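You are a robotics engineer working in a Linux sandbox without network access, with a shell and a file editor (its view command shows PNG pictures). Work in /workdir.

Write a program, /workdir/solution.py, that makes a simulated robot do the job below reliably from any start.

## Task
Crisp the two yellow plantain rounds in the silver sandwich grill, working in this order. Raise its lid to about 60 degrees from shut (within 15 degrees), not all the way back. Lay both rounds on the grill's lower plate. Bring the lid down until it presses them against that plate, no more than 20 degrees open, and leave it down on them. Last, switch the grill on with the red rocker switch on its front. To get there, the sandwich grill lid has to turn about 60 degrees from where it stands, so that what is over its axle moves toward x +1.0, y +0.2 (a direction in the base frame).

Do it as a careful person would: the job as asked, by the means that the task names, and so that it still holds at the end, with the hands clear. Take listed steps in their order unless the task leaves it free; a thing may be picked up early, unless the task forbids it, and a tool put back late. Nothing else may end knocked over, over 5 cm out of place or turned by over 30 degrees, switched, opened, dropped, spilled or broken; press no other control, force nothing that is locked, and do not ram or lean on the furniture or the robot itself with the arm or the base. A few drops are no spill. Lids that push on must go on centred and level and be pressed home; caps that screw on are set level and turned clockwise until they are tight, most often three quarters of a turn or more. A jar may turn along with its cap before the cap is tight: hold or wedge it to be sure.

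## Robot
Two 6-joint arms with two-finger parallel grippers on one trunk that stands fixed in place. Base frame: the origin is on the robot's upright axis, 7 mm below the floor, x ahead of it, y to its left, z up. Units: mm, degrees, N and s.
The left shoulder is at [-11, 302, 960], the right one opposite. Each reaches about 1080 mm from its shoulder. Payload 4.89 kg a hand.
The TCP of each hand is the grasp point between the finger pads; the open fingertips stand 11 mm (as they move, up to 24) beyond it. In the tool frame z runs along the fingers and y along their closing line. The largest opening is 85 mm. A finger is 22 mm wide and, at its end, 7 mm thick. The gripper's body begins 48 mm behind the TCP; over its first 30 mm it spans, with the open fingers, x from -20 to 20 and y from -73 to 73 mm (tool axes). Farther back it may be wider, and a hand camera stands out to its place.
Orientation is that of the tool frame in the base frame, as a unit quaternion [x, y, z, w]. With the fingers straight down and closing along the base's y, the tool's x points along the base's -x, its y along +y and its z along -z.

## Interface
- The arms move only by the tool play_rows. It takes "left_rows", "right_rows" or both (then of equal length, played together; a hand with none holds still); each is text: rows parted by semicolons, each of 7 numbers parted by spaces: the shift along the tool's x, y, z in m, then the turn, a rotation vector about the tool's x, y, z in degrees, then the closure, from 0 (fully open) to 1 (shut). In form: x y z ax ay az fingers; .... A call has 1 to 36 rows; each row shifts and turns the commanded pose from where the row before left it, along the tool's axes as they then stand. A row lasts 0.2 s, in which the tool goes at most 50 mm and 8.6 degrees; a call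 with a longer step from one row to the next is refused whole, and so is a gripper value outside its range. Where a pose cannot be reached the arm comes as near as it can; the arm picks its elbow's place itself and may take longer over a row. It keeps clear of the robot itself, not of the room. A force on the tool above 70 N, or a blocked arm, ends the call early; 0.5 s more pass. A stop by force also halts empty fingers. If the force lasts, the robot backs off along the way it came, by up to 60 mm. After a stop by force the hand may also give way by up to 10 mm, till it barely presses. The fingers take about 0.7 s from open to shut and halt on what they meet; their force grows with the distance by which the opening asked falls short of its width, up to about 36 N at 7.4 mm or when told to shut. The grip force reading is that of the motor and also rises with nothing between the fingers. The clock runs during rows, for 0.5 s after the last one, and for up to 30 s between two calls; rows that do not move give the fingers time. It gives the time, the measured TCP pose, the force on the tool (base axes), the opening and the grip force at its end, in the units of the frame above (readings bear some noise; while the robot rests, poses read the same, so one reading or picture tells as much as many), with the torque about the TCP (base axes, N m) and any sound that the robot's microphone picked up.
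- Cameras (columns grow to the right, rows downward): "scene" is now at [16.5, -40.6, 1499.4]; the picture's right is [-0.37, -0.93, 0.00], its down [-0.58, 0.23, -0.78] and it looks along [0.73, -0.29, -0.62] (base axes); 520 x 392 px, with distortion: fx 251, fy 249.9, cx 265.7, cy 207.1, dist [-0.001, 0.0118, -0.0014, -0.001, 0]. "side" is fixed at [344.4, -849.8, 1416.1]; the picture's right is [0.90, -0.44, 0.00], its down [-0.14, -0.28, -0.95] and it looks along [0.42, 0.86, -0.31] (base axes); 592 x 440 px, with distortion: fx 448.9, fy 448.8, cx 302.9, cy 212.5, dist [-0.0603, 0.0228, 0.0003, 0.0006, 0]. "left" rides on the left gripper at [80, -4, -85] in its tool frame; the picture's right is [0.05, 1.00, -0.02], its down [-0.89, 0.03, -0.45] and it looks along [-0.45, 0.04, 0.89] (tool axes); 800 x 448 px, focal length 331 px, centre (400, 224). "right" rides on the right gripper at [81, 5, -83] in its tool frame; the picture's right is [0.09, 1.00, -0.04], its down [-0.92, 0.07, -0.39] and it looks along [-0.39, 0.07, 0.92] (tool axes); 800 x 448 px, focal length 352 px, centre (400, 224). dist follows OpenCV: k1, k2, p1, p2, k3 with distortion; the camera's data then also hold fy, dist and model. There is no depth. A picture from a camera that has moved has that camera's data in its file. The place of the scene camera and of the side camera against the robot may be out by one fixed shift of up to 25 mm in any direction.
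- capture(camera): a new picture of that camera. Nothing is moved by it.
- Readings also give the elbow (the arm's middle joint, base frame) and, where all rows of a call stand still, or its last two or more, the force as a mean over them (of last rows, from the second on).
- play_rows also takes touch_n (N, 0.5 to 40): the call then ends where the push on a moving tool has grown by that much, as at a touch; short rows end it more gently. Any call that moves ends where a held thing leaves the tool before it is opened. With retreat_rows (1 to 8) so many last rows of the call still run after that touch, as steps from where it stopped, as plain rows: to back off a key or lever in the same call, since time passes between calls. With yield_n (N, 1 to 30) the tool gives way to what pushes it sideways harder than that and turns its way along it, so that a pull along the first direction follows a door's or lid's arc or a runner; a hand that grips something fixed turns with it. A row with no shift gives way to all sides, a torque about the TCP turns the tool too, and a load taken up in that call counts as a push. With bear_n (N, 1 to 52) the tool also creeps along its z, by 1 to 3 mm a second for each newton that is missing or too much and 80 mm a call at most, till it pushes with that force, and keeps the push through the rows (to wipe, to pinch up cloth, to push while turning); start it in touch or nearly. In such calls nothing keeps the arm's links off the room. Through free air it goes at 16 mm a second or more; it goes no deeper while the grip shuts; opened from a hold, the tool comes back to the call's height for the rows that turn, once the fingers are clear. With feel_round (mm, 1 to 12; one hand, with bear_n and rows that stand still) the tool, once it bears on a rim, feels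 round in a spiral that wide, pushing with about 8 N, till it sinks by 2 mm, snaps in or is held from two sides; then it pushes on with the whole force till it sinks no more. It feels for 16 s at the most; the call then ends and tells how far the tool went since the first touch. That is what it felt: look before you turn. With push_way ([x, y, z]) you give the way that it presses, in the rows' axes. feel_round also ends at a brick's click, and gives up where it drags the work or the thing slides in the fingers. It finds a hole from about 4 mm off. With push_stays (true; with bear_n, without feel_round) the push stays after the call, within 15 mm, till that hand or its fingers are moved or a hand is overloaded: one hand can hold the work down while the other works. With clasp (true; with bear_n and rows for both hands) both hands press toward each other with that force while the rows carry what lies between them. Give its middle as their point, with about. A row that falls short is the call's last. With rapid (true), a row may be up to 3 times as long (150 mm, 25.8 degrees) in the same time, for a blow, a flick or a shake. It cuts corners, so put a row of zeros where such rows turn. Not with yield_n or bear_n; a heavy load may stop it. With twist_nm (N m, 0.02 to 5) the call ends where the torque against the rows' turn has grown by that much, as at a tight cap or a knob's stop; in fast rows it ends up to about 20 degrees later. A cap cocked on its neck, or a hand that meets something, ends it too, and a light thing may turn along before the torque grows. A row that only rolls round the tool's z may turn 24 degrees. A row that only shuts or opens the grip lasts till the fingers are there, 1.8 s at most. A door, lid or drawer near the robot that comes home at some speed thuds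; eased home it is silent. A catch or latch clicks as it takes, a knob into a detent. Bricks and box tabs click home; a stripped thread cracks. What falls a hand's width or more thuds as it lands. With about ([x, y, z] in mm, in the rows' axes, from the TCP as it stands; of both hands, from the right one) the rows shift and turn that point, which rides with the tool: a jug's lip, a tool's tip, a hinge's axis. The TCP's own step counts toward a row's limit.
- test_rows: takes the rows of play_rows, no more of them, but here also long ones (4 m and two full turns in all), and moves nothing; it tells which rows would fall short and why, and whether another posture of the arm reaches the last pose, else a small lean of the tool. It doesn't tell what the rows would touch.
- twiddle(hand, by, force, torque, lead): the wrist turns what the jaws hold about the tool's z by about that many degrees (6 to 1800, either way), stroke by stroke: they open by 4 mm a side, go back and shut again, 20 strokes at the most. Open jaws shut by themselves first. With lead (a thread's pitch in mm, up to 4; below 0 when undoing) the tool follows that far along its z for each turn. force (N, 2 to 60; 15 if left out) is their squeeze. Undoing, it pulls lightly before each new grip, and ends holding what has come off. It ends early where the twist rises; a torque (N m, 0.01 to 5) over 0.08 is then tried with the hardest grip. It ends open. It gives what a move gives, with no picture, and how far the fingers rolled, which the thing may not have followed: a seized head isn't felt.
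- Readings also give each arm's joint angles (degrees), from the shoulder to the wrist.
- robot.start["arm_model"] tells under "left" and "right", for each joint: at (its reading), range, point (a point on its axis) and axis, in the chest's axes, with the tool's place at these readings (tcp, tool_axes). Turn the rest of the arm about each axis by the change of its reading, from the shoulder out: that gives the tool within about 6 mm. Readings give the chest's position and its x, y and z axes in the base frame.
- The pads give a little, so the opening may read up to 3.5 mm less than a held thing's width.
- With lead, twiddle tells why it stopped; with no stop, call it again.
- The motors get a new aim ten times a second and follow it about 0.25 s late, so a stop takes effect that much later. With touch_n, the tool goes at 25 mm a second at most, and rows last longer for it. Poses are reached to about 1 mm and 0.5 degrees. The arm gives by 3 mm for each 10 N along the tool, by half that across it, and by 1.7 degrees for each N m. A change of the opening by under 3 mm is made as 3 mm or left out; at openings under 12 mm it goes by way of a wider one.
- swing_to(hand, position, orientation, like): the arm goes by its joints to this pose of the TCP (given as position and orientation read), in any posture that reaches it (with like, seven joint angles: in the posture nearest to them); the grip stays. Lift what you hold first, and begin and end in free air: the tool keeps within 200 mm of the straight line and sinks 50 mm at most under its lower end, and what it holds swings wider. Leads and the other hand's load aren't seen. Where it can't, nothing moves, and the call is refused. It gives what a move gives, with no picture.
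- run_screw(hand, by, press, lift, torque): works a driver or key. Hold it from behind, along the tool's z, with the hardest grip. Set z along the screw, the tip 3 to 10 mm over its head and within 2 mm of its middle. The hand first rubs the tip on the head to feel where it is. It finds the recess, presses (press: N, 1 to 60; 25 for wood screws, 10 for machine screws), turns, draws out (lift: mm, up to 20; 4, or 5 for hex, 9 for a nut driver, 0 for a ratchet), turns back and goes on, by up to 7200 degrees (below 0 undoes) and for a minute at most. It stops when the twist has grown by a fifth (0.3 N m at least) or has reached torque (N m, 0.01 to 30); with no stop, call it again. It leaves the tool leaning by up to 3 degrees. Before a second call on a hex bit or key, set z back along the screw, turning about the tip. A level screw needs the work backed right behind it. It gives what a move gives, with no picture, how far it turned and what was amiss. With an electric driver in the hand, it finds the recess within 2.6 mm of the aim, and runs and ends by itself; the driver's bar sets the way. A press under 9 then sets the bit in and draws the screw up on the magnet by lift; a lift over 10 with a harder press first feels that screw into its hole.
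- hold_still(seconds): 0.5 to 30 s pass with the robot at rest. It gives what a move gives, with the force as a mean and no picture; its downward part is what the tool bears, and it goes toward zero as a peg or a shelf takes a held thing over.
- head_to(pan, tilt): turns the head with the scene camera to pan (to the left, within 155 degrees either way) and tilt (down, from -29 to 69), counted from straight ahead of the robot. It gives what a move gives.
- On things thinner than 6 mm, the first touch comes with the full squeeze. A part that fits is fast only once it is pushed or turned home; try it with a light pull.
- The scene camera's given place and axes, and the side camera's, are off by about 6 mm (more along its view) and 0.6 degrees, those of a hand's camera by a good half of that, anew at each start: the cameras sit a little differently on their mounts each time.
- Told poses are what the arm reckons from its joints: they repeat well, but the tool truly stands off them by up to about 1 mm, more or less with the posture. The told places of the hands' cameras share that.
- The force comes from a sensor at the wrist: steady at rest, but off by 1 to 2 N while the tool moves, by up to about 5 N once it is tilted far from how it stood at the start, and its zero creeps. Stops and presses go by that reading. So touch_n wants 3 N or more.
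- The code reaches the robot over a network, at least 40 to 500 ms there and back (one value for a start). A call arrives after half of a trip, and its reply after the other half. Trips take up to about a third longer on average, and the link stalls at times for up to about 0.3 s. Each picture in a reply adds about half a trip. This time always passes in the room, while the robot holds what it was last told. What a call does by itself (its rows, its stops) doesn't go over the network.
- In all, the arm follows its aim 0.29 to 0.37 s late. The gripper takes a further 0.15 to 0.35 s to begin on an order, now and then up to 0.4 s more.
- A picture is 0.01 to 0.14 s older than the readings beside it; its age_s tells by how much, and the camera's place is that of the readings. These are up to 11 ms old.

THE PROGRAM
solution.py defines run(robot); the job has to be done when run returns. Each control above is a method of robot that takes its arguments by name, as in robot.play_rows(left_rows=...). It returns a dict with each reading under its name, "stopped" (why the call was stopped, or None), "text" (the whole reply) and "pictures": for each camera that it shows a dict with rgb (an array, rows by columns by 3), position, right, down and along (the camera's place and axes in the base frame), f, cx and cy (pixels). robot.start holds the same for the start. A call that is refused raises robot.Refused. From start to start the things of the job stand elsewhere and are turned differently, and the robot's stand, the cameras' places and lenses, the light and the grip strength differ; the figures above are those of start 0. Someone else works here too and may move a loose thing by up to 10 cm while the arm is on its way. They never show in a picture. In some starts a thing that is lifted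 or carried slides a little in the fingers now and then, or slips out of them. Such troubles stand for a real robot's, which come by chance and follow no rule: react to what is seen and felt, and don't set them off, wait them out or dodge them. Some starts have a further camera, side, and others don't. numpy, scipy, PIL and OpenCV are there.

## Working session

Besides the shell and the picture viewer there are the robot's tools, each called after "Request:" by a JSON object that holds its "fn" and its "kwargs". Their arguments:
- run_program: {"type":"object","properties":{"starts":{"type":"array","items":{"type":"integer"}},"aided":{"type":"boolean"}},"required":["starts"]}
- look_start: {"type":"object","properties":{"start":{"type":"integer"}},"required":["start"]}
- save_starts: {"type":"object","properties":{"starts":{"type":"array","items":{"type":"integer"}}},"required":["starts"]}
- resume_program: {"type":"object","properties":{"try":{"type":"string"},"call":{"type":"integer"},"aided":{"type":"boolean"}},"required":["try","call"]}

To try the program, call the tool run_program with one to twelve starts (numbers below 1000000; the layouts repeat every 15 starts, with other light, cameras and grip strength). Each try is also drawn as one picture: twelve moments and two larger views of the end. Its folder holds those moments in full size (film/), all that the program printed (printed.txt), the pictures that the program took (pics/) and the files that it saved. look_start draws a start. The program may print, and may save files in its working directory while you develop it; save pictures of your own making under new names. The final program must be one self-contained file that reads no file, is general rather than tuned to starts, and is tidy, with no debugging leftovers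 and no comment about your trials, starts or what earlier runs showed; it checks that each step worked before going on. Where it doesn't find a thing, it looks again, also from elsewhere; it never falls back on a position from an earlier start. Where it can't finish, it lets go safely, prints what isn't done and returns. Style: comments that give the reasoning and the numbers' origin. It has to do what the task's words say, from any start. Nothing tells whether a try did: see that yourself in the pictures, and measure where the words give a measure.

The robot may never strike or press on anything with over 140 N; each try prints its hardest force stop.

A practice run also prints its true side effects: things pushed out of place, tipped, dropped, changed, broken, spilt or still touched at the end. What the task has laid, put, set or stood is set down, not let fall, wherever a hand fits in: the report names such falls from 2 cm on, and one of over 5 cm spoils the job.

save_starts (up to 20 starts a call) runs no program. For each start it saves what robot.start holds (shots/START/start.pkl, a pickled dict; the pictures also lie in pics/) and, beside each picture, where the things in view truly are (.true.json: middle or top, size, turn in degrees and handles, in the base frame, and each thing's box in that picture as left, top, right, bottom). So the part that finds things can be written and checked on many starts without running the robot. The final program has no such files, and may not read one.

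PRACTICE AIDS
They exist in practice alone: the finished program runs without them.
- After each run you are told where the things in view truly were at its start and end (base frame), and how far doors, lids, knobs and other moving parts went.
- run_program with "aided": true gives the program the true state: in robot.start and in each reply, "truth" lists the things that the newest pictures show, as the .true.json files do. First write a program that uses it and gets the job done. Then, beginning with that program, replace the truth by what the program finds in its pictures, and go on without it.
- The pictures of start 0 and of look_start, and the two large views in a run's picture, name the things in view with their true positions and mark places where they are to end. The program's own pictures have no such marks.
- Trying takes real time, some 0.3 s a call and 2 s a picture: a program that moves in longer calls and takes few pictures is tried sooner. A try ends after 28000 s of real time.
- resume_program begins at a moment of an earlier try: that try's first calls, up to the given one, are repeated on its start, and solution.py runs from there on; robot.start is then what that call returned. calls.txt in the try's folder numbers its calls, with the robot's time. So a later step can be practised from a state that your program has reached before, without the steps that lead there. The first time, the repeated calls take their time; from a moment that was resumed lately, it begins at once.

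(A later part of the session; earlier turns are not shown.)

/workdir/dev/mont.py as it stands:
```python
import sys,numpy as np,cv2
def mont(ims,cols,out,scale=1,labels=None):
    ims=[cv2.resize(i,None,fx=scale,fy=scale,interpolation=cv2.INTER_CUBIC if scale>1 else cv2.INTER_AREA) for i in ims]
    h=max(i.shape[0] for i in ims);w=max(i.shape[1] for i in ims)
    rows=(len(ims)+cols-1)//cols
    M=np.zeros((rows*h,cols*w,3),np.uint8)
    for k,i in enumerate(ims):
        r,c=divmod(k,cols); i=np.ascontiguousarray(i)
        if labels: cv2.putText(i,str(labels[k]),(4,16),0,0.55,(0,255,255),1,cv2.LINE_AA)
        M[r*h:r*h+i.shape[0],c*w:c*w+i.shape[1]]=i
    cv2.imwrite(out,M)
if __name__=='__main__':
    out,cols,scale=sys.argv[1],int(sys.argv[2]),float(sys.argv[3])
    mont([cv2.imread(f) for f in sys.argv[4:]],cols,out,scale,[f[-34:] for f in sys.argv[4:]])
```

View /workdir/pics/m_scene.png

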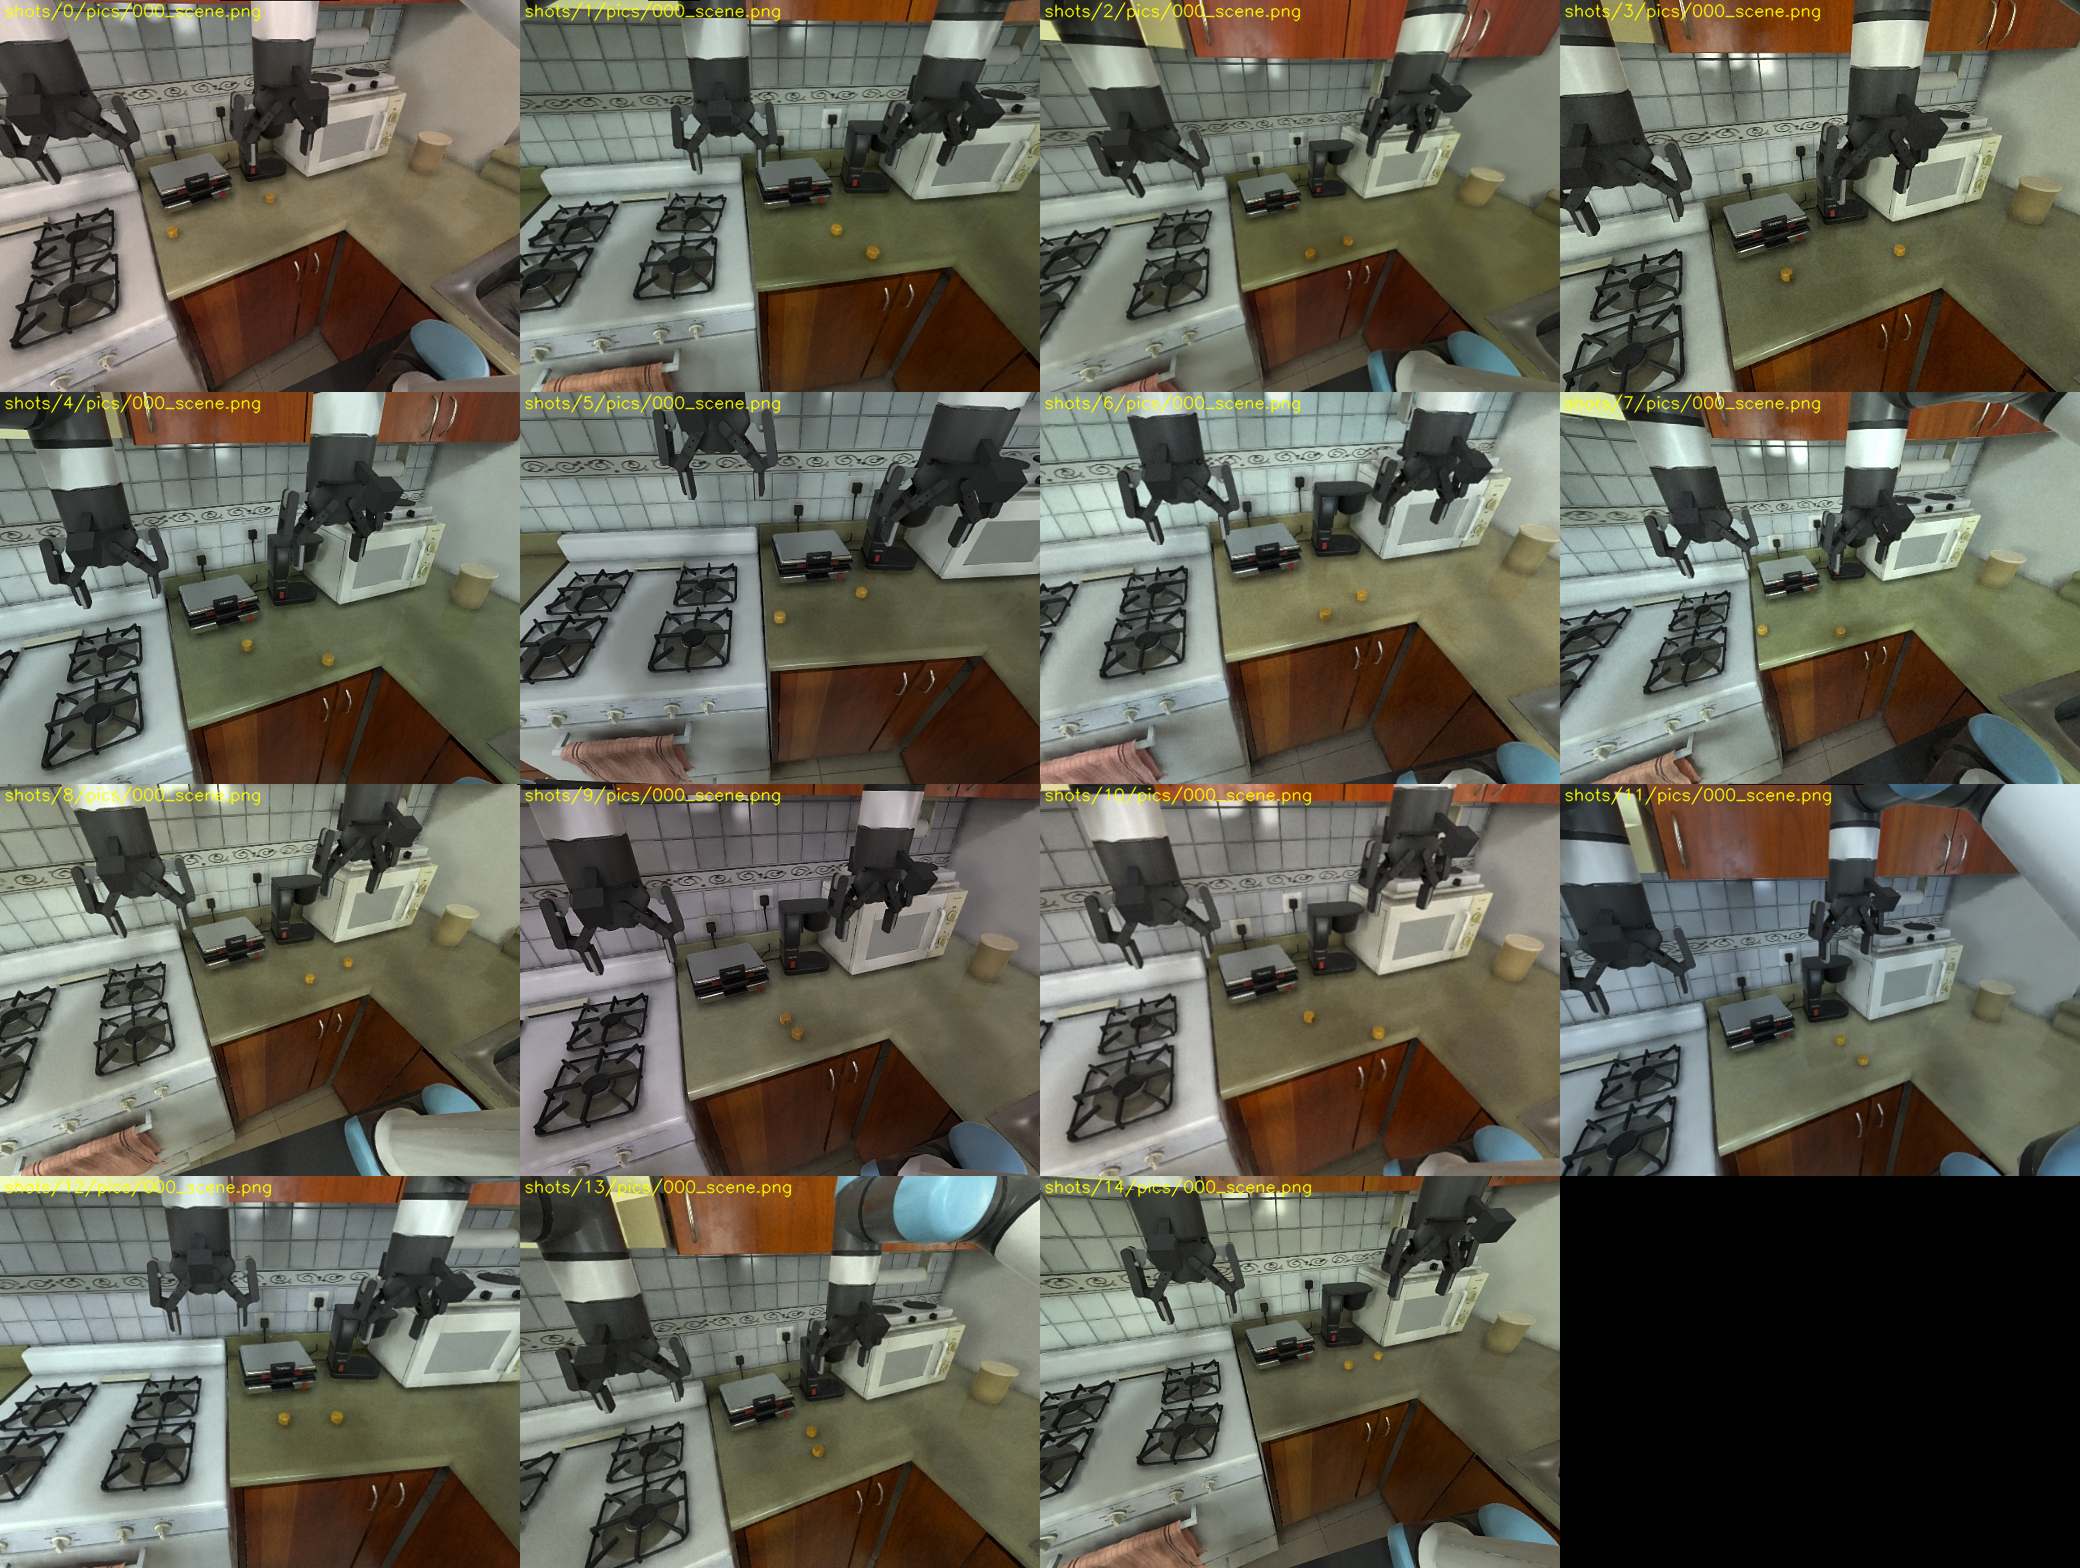

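View /workdir/pics/m_side.png

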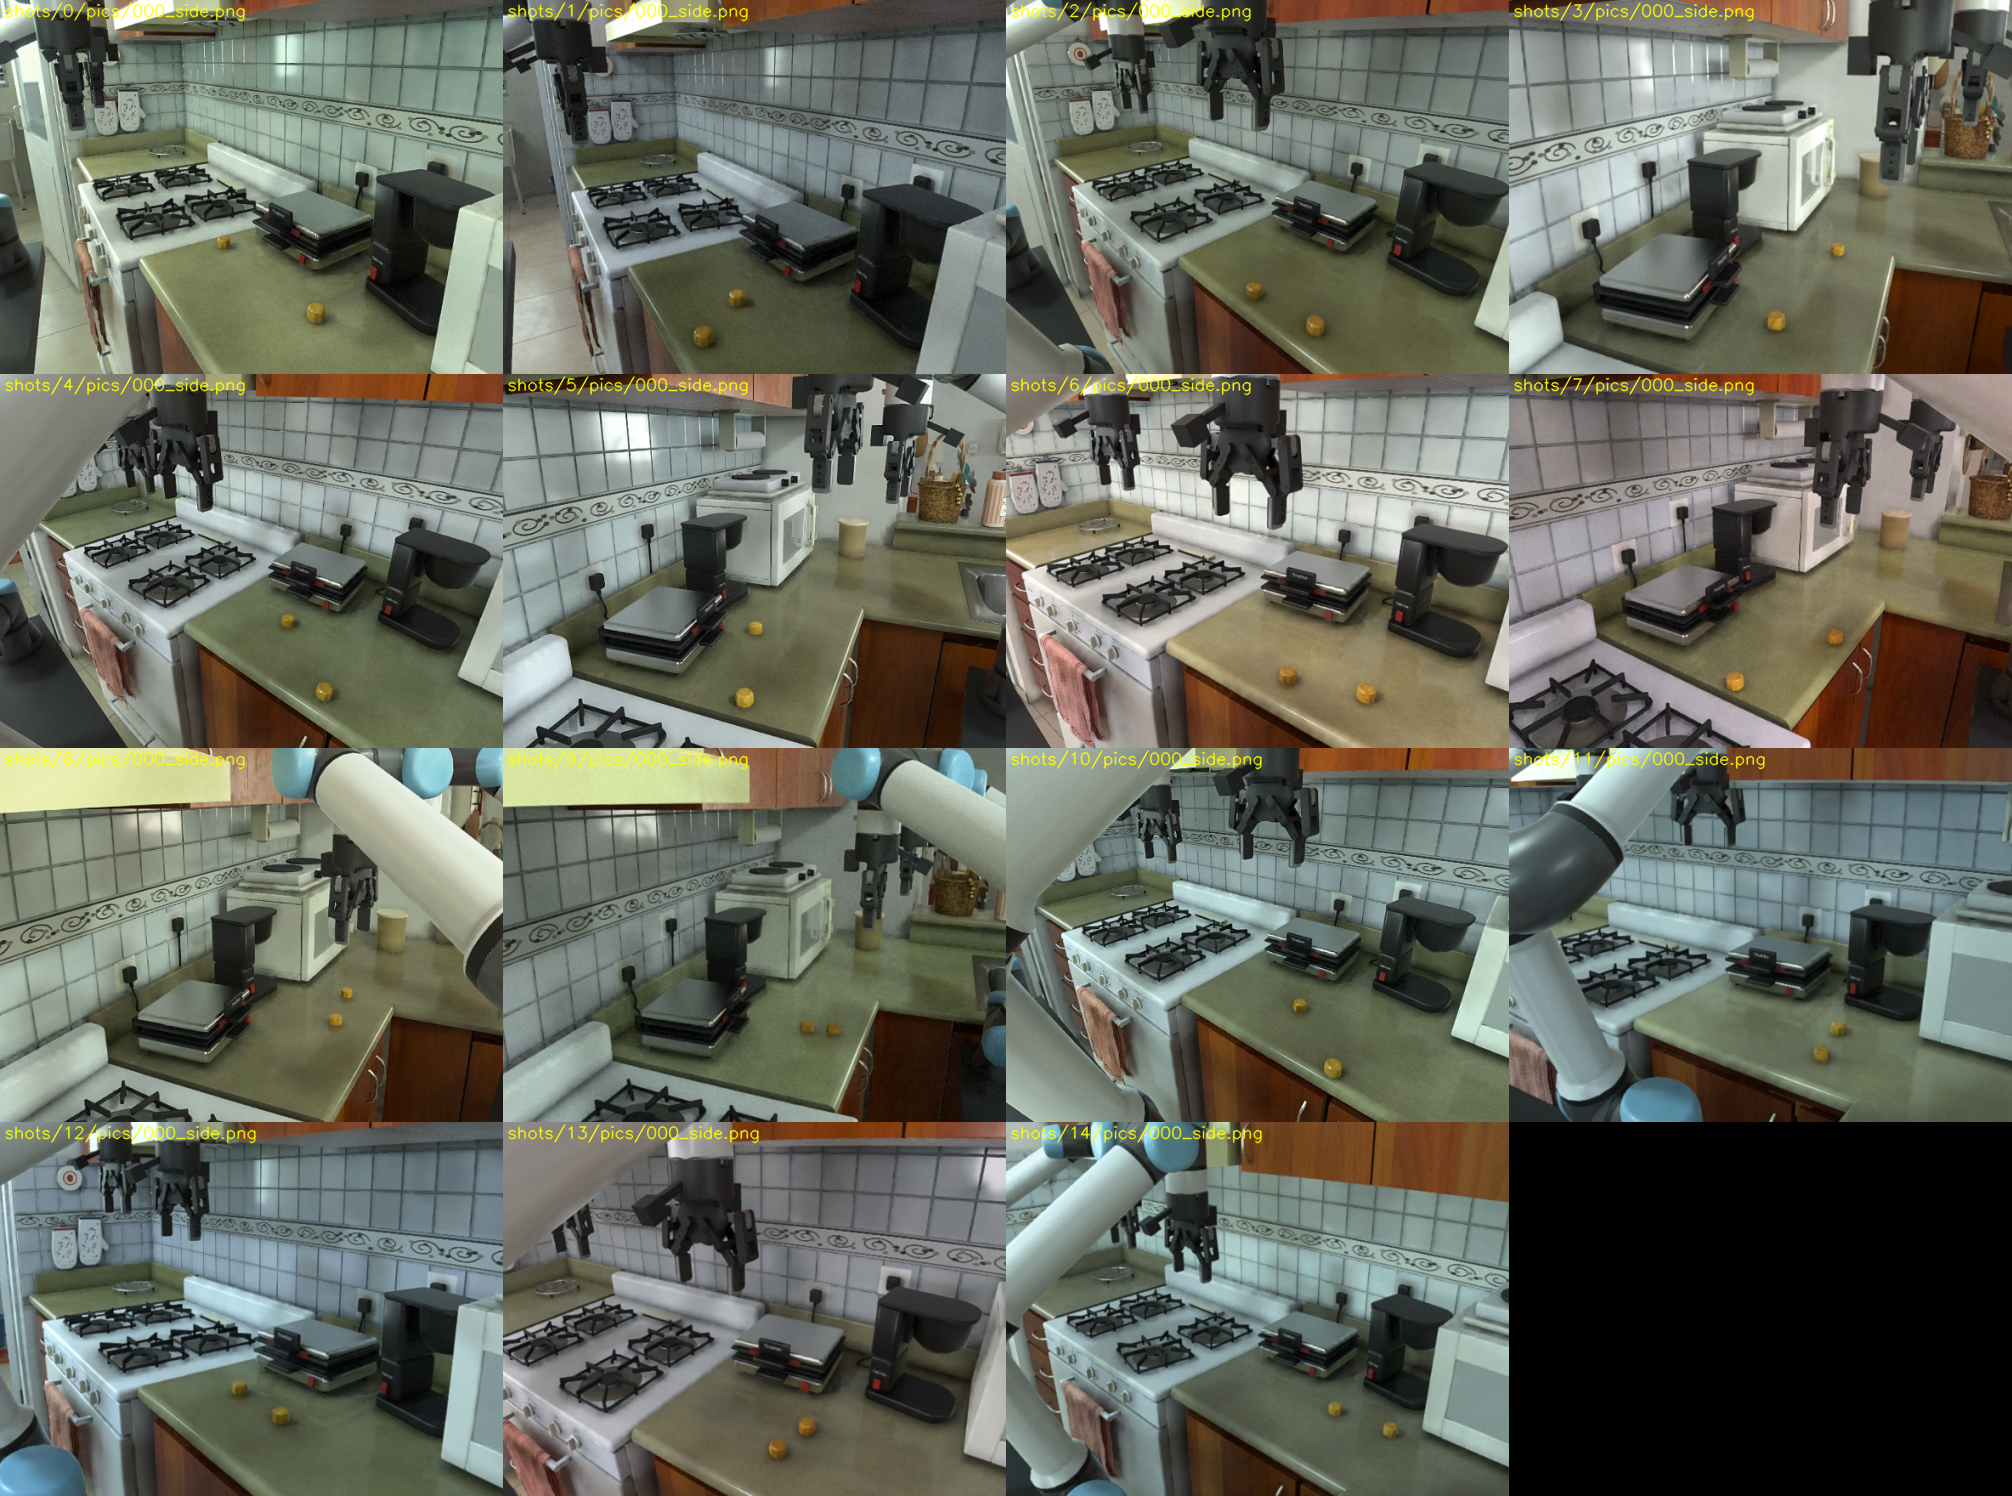

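View /workdir/pics/m_right.png

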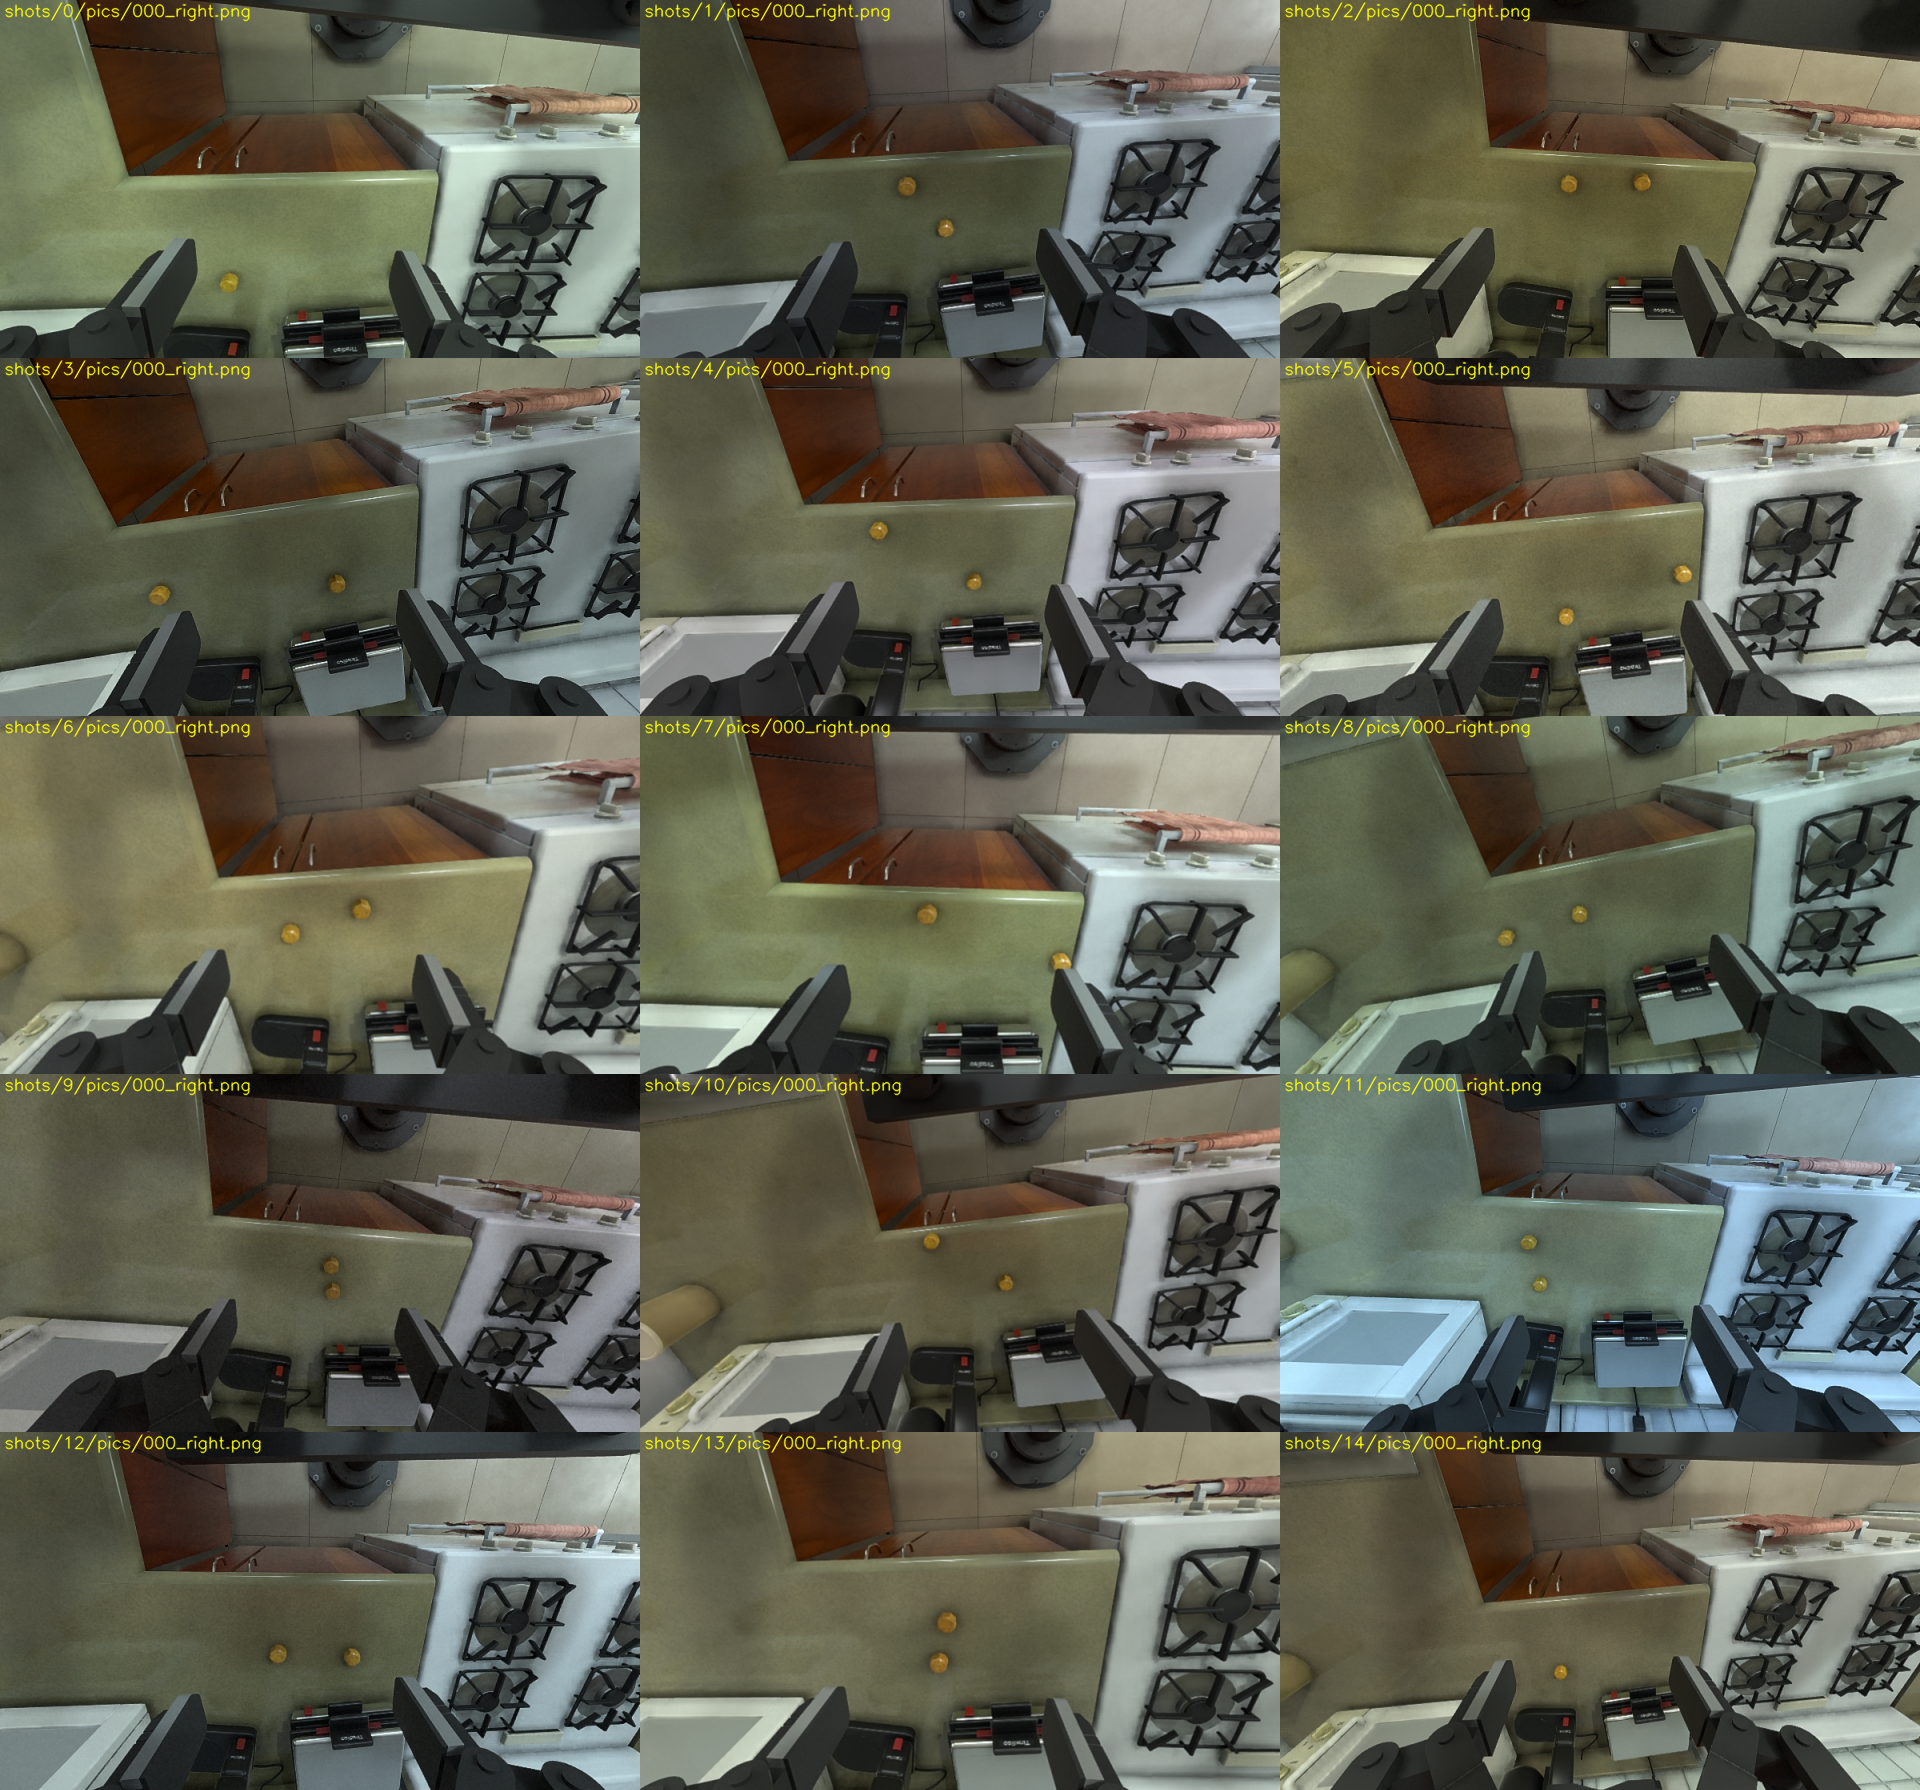

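```bash
cd /workdir; cat > dev/lib0.py <<'E'
import numpy as np, pickle
from scipy.spatial.transform import Rotation as Rot

def Rz(a): return Rot.from_euler('z',a,degrees=True).as_matrix()
def Ry(a): return Rot.from_euler('y',a,degrees=True).as_matrix()
DOWN=np.diag([-1.,1,-1])
def tool(heading,tilt,roll=0): return Rz(heading)@Ry(-tilt)@DOWN@Rz(roll)

class Arm:
    def __init__(s,robot,hand):
        s.robot=robot; s.hand=hand; s.grip=0.0; s.take(robot.start); s.sync()
        s.grip=max(0,1-robot.start[hand+'_finger_gap']/85)
    def take(s,r):
        s.last=r
        s.p=np.array(r[s.hand+'_position'],float); s.R=Rot.from_quat(r[s.hand+'_orientation']).as_matrix()
        s.f=np.array(r[s.hand+'_force']); s.gap=r[s.hand+'_finger_gap']
    def sync(s): s.cp=s.p.copy(); s.cR=s.R.copy()
    def rows(s,way,step=40,turn=8):
        out=[];p,R=s.cp,s.cR
        for q,Q in way:
            q=np.array(q,float)
            rv=Rot.from_matrix(R.T@Q).as_rotvec(degrees=True)
            n=max(1,int(np.ceil(max(np.linalg.norm(q-p)/step,np.linalg.norm(rv)/turn))))
            d=(q-p)/n;dR=Rot.from_rotvec(rv/n,degrees=True).as_matrix()
            for i in range(n):
                out.append(list(R.T@d/1000)+list(rv/n)+[s.grip]);R=R@dR
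            p,R=q,Q
        return out,p,R
    def go(s,way,step=40,turn=8,tag='',**kw):
        rows,p,R=s.rows(way,step,turn)
        for i in range(0,len(rows),36):
            txt='; '.join(' '.join('%.6f'%v for v in r) for r in rows[i:i+36])
            r=s.robot.play_rows(**{s.hand+'_rows':txt},**kw); s.take(r)
            if r['stopped']: break
        print(tag,'t',r['clock'],'err',np.round(s.p-p,1),np.round(Rot.from_matrix(s.R@R.T).as_rotvec(degrees=True),2),'f',s.f,'tq',r[s.hand+'_wrist_torque'],'gap',s.gap,r[s.hand+'_grip_force'],'J',r[s.hand+'_joint angles'],'stop',r['stopped'],list(r['pictures']))
        extra=[l for l in r['text'].split('\n') if not l.startswith(('left_','right_','chest','head','clock'))]
        if extra: print('   ',extra)
        if r['stopped'] or 'yield_n' in kw or 'bear_n' in kw: s.sync()
        else: s.cp,s.cR=p,R
        return r
    def fingers(s,gap,**kw):
        s.grip=float(np.clip(1-gap/85,0,1)); return s.go([(s.cp,s.cR)],**kw)
def grill_truth(r):
    lid=[t for t in r['truth'] if t['name']=='sandwich grill lid'][0]
    d=np.array(lid['pivot'])-np.array(lid['handles'][0])
    yaw=np.degrees(np.arctan2(d[1],d[0]))
    return np.array(lid['pivot']),yaw
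E
cat dev/lib0.py > solution.py; cat >> solution.py <<'E'
def run(robot):
    print(robot.start['truth'])
    P,yaw=grill_truth(robot.start); G=Rz(yaw)
    a=Arm(robot,'right')
    def g(*v): return P+G@np.array(v,float)
    views=[(g(-330,0,200),tool(yaw,20)),
           (g(-150,0,180),tool(yaw,-10)),
           (g(-210,0,90),tool(yaw,-20)),
           (g(-290,0,60),tool(yaw,30)),
           (g(-290,0,25),tool(yaw,55)),
           (g(-290,-85,5),tool(yaw,45)),
           (g(-260,-140,30),tool(yaw+80,30)),
           (g(-260,140,30),tool(yaw-80,30)),
           ]
    for k,(p,R) in enumerate(views):
        if k==7: a.go([(g(-300,0,100),tool(yaw,10))])
        r=a.go([(p,R)],tag=k)
        if k==0: print(r['text'])
        c=robot.capture(camera='right')
        if k==0: print(c['text'], c.keys())
E
```

```text
(no output)
```

Request:
{"fn": "run_program", "kwargs": {"starts": [2], "aided": true}}

```text
start 2: the program ran to its end; ended at 22 s after 17 calls; force stops 0; side effects: none; picture: runs/002_start2/film.png
truly, at the start (base frame, mm): sandwich grill lid middle [832.0, -137.0, 1002.0], turned to -0.0 degrees (shut 0.0, open 100.0); fried plantain round middle [473.0, -221.0, 923.0], turned 32.0 degrees; fried plantain round middle [494.0, -380.0, 923.0], turned 156.0 degrees; sandwich grill switch middle [743.0, -232.0, 940.0], turned to -7.0 degrees (shut -7.0, open 7.0); front right burner grate middle [503.0, 226.0, 924.0], turned -89.0 degrees; front right burner cap middle [503.0, 226.0, 922.0], turned -89.0 degrees
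truly, at the end (base frame, mm): sandwich grill lid middle [832.0, -137.0, 1002.0], turned to -0.0 degrees (shut 0.0, open 100.0); fried plantain round middle [473.0, -221.0, 923.0], turned 32.0 degrees; fried plantain round middle [494.0, -380.0, 923.0], turned 156.0 degrees; sandwich grill switch middle [743.0, -232.0, 940.0], turned to -7.0 degrees (shut -7.0, open 7.0); sandwich grill middle [831.0, -137.0, 953.0], turned -84.0 degrees; back right burner grate middle [752.0, 239.0, 924.0], turned -96.0 degrees; back right burner cap middle [752.0, 239.0, 922.0], turned -96.0 degrees; front right burner grate middle [503.0, 226.0, 924.0], turned -89.0 degrees; front right burner cap middle [503.0, 226.0, 922.0], turned -89.0 degrees; sandwich grill cord middle [974.0, -125.0, 942.0]; sandwich grill plug middle [1043.0, -113.0, 1059.0], turned -88.0 degrees; front right burner knob middle [354.0, 184.0, 836.0], turned to 0.0 degrees (shut 0.0, open 190.0); coffee maker switch middle [817.0, -384.0, 962.0], turned to -7.0 degrees (shut -7.0, open 7.0)
truly, parts that move: sandwich grill lid turns from 0 (shut) to 100 (open) degrees: -0 at the start, -0 to -0 on the way, -0 at the end; sandwich grill switch turns from -7 (shut) to 7 (open) degrees: -7 at the start, -7 to -7 on the way, -7 at the end; coffee maker switch turns from -7 (shut) to 7 (open) degrees: -7 at the start, -7 to -7 on the way, -7 at the end; coffee maker lid turns from 0 (shut) to 100 (open) degrees: -0 at the start, -0 to -0 on the way, -0 at the end; front right burner knob turns from 0 (shut) to 190 (open) degrees: 0 at the start, 0 to 0 on the way, 0 at the end
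0, 0.4, 0.1]
right_wrist_torque: [-0.06, 0.01, 0.01]
right_finger_gap: 85.3
right_grip_force: 0.0
right_joint angles: [13.2, 4.7, 0.0, 86.0, 110.3, 92.3, 6.6]
right_elbow: [92.0, -405.1, 1384.1]
right joints allow a turn about the tool's z of: [160.0, -180.0]
chest position: [-0.1, -0.0, 959.9]
chest axes: [[1.0, 0.0001, 0.0], [-0.0001, 1.0, 0.0], [0.0, 0.0, 1.0]]
head pan, tilt: [-16.1, 34.9]
taken dict_keys(['stopped', 'text', 'taken', 'truth', 'pictures'])
1 t 4.8 err [-24.3  -3.9   1.5] [ 0.44 -4.12 -0.02] f [0.  0.1 0.4] tq [-0.01, 0.0, 0.0] gap 85.3 0.0 J [10.9, 54.1, 0.0, 3.8, 52.2, 89.6, 4.6] stop None []
    ['right hand out of reach, approached as far as the arm can: row 5 (row 5: joint 3 at its end (1 is at the shoulder); short by 25.0 mm and 4.0 degrees)', "right joints allow a turn about the tool's z of: [170.0, -180.0]"]
2 t 6.5 err [-18.1  -2.7  -2.8] [ 0.31 -4.21  0.05] f [0.5 0.5 0.7] tq [-0.05, 0.08, -0.01] gap 85.3 0.0 J [11.0, 41.2, 0.0, 41.2, 66.5, 88.9, 4.6] stop None []
    ["right joints allow a turn about the tool's z of: [170.0, -180.0]"]
3 t 9.0 err [-15.9  -2.4  -8.2] [ 0.58 -4.33 -0.07] f [0.2 0.5 0.3] tq [-0.07, 0.04, 0.0] gap 85.3 0.1 J [13.6, 9.6, 0.0, 110.9, 154.7, 94.0, 6.1] stop None []
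    ["right joints allow a turn about the tool's z of: [160.0, -180.0]"]
4 t 10.8 err [-13.3  -2.1  -7.6] [ 0.58 -3.85 -0.33] f [-0.1  0.9  1.3] tq [-0.09, 0.13, -0.06] gap 85.3 0.0 J [15.0, 20.0, 0.0, 124.1, 202.6, 97.6, 4.8] stop None []
    ["right joints allow a turn about the tool's z of: [170.0, -180.0]"]
5 t 12.5 err [-11.9  -2.   -7.5] [ 0.73 -4.19 -0.05] f [0.2 0.6 1.3] tq [-0.09, 0.16, 0.0] gap 85.3 0.0 J [3.1, 15.1, 0.0, 126.2, 190.5, 87.5, -1.9] stop None []
    ["right joints allow a turn about the tool's z of: [170.0, -170.0]"]
6 t 15.7 err [-14.   -1.8  -5.5] [ 0.84 -4.   -0.01] f [0.6 1.3 0. ] tq [-0.15, 0.09, 0.06] gap 85.3 0.0 J [-12.5, 17.5, 0.0, 94.4, 110.6, 58.8, -100.2] stop None []
    ["right joints allow a turn about the tool's z of: [270.0, -70.0]"]
 t 19.1 err [-18.9  -2.4  -8.4] [ 0.48 -4.12  0.01] f [ 0.   0.4 -0.2] tq [-0.04, -0.01, 0.0] gap 85.3 0.0 J [12.8, 10.2, 0.0, 93.2, 117.4, 91.5, 6.2] stop None []
    ["right joints allow a turn about the tool's z of: [160.0, -180.0]"]
7 t 22.1 err [-13.1  -1.6  -5.7] [ 0.44 -4.17  0.03] f [0.4 0.3 1. ] tq [0.04, 0.05, -0.07] gap 85.3 0.0 J [33.2, 37.5, 0.0, 62.9, 94.5, 120.5, 109.5] stop None []
    ["right joints allow a turn about the tool's z of: [60.0, -280.0]"]
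```

```bash
cd /workdir; ls runs/002_start2 runs/002_start2/*/; head -40 runs/002_start2/printed.txt; cat runs/002_start2/calls.txt | cut -c1-200; python3 dev/mont.py pics/m.png 2 1.2 runs/002_start2/pics/00[1-9]_right.png runs/002_start2/pics/01*_right.png 2>&1 | tail -1
```

```text
runs/002_start2:
calls.txt
film
film.png
pics
printed.txt
solution.py

runs/002_start2/film/:
00_0s.png
01_0s.png
02_7s.png
03_7s.png
04_7s.png
05_12s.png
06_12s.png
07_19s.png
08_19s.png
09_19s.png
10_22s.png
11_22s.png

runs/002_start2/pics/:
000_left.json
000_left.png
000_right.json
000_right.png
000_scene.json
000_scene.png
000_side.json
000_side.png
002_right.json
002_right.png
004_right.json
004_right.png
007_right.json
007_right.png
009_right.json
009_right.png
011_right.json
011_right.png
014_right.json
014_right.png
016_right.json
016_right.png
020_right.json
020_right.png
[{'name': 'sandwich grill lid', 'centre': [832.0, -137.0, 1002.0], 'handles': [[712.0, -150.0, 1000.0]], 'moves': 'turns', 'axis': [-0.11, 0.99, 0.0], 'pivot': [946.0, -124.0, 985.0], 'now': -0.0, 'shut_open': [0.0, 100.0]}, {'name': 'fried plantain round', 'centre': [473.0, -221.0, 923.0], 'size': [35.0, 36.0, 26.0], 'yaw': 32.0, 'tilt': 0, 'foot_top_z': [910.0, 936.0]}, {'name': 'fried plantain round', 'centre': [494.0, -380.0, 923.0], 'size': [36.0, 37.0, 26.0], 'yaw': 156.0, 'tilt': 0, 'foot_top_z': [910.0, 936.0]}, {'name': 'sandwich grill switch', 'centre': [743.0, -232.0, 940.0], 'moves': 'turns', 'axis': [0.11, -0.99, 0.0], 'pivot': [745.0, -231.0, 940.0], 'now': -7.0, 'shut_open': [-7.0, 7.0]}, {'name': 'front right burner grate', 'centre': [503.0, 226.0, 924.0], 'size': [209.0, 209.0, 37.0], 'yaw': -89.0, 'tilt': 0, 'foot_top_z': [905.0, 942.0]}, {'name': 'front right burner cap', 'centre': [503.0, 226.0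, 922.0], 'size': [60.0, 60.0, 6.0], 'yaw': -89.0, 'tilt': 0, 'foot_top_z': [919.0, 925.0]}]
0 t 2.6 err [-0.1 -0.4 -0.2] [ 0.04  0.17 -0.05] f [0.  0.4 0.1] tq [-0.06, 0.01, 0.01] gap 85.3 0.0 J [13.2, 4.7, 0.0, 86.0, 110.3, 92.3, 6.6] stop None []
    ["right joints allow a turn about the tool's z of: [160.0, -180.0]"]
clock: 2.6
left_position: [377.0, 91.0, 1307.2]
left_orientation: [0.0, 1.0, 0.0, 0.0]
left_force: [0.0, -0.2, 0.4]
left_wrist_torque: [0.05, -0.01, -0.01]
left_finger_gap: 85.3
left_grip_force: 0.1
left_joint angles: [29.0, -2.6, 0.0, 67.7, 65.2, 90.0, 29.0]
left_elbow: [39.9, 422.9, 1385.0]
right_position: [617.9, -160.8, 1184.8]
right_orientation: [-0.054, 0.984, 0.01, 0.172]
right_force: [0.0, 0.4, 0.1]
right_wrist_torque: [-0.06, 0.01, 0.01]
right_finger_gap: 85.3
right_grip_force: 0.0
right_joint angles: [13.2, 4.7, 0.0, 86.0, 110.3, 92.3, 6.6]
right_elbow: [92.0, -405.1, 1384.1]
right joints allow a turn about the tool's z of: [160.0, -180.0]
chest position: [-0.1, -0.0, 959.9]
chest axes: [[1.0, 0.0001, 0.0], [-0.0001, 1.0, 0.0], [0.0, 0.0, 1.0]]
head pan, tilt: [-16.1, 34.9]
taken dict_keys(['stopped', 'text', 'taken', 'truth', 'pictures'])
1 t 4.8 err [-24.3  -3.9   1.5] [ 0.44 -4.12 -0.02] f [0.  0.1 0.4] tq [-0.01, 0.0, 0.0] gap 85.3 0.0 J [10.9, 54.1, 0.0, 3.8, 52.2, 89.6, 4.6] stop None []
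    ['right hand out of reach, approached as far as the arm can: row 5 (row 5: joint 3 at its end (1 is at the shoulder); short by 25.0 mm and 4.0 degrees)', "right joints allow a turn about the tool's z of: [170.0, -180.0]"]
2 t 6.5 err [-18.1  -2.7  -2.8] [ 0.31 -4.21  0.05] f [0.5 0.5 0.7] tq [-0.05, 0.08, -0.01] gap 85.3 0.0 J [11.0, 41.2, 0.0, 41.2, 66.5, 88.9, 4.6] stop None []
    ["right joints allow a turn about the tool's z of: [170.0, -180.0]"]
3 t 9.0 err [-15.9  -2.4  -8.2] [ 0.58 -4.33 -0.07] f [0.2 0.5 0.3] tq [-0.07, 0.04, 0.0] gap 85.3 0.1 J [13.6, 9.6, 0.0, 110.9, 154.7, 94.0, 6.1] stop None []
    ["right joints allow a turn about the tool's z of: [160.0, -180.0]"]
4 t 10.8 err [-13.3  -2.1  -7.6] [ 0.58 -3.85 -0.33] f [-0.1  0.9  1.3] tq [-0.09, 0.13, -0.06] gap 85.3 0.0 J [15.0, 20.0, 0.0, 124.1, 202.6, 97.6, 4.8] stop None []
    ["right joints allow a turn about the tool's z of: [170.0, -180.0]"]
5 t 12.5 err [-11.9  -2.   -7.5] [ 0.73 -4.19 -0.05] f [0.2 0.6 1.3] tq [-0.09, 0.16, 0.0] gap 85.3 0.0 J [3.1, 15.1, 0.0, 126.2, 190.5, 87.5, -1.9] stop None []
    ["right joints allow a turn about the tool's z of: [170.0, -170.0]"]
6 t 15.7 err [-14.   -1.8  -5.5] [ 0.84 -4.   -0.01] f [0.6 1.3 0. ] tq [-0.15, 0.09, 0.06] gap 85.3 0.0 J [-12.5, 17.5, 0.0, 94.4, 110.6, 58.8, -100.2] stop None []
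    ["right joints allow a turn about the tool's z of: [270.0, -70.0]"]
 t 19.1 err [-18.9  -2.4  -8.4] [ 0.48 -4.12  0.01] f [ 0.   0.4 -0.2] tq [-0.04, -0.01, 0.0] gap 85.3 0.0 J [12.8, 10.2, 0.0, 93.2, 117.4, 91.5, 6.2] stop None []
    ["right joints allow a turn about the tool's z of: [160.0, -180.0]"]
7 t 22.1 err [-13.1  -1.6  -5.7] [ 0.44 -4.17  0.03] f [0.4 0.3 1. ] tq [0.04, 0.05, -0.07] gap 85.3 0.0 J [33.2, 37.5, 0.0, 62.9, 94.5, 120.5, 109.5] stop None []
1 2.6 s play_rows
2 2.7 s capture
3 4.8 s play_rows
4 5.0 s capture
5 6.5 s play_rows
6 6.7 s capture
7 9.0 s play_rows
8 9.1 s capture
9 10.8 s play_rows
10 11.0 s capture
11 12.5 s play_rows
12 12.6 s capture
13 15.7 s play_rows
14 15.9 s capture
15 19.1 s play_rows
16 22.1 s play_rows
17 22.3 s capture
```

```bash
cd /workdir; python3 dev/mont.py pics/m.png 2 1.1 $(ls runs/002_start2/pics/*_right.png | tail -8)
```

```text
(no output)
```

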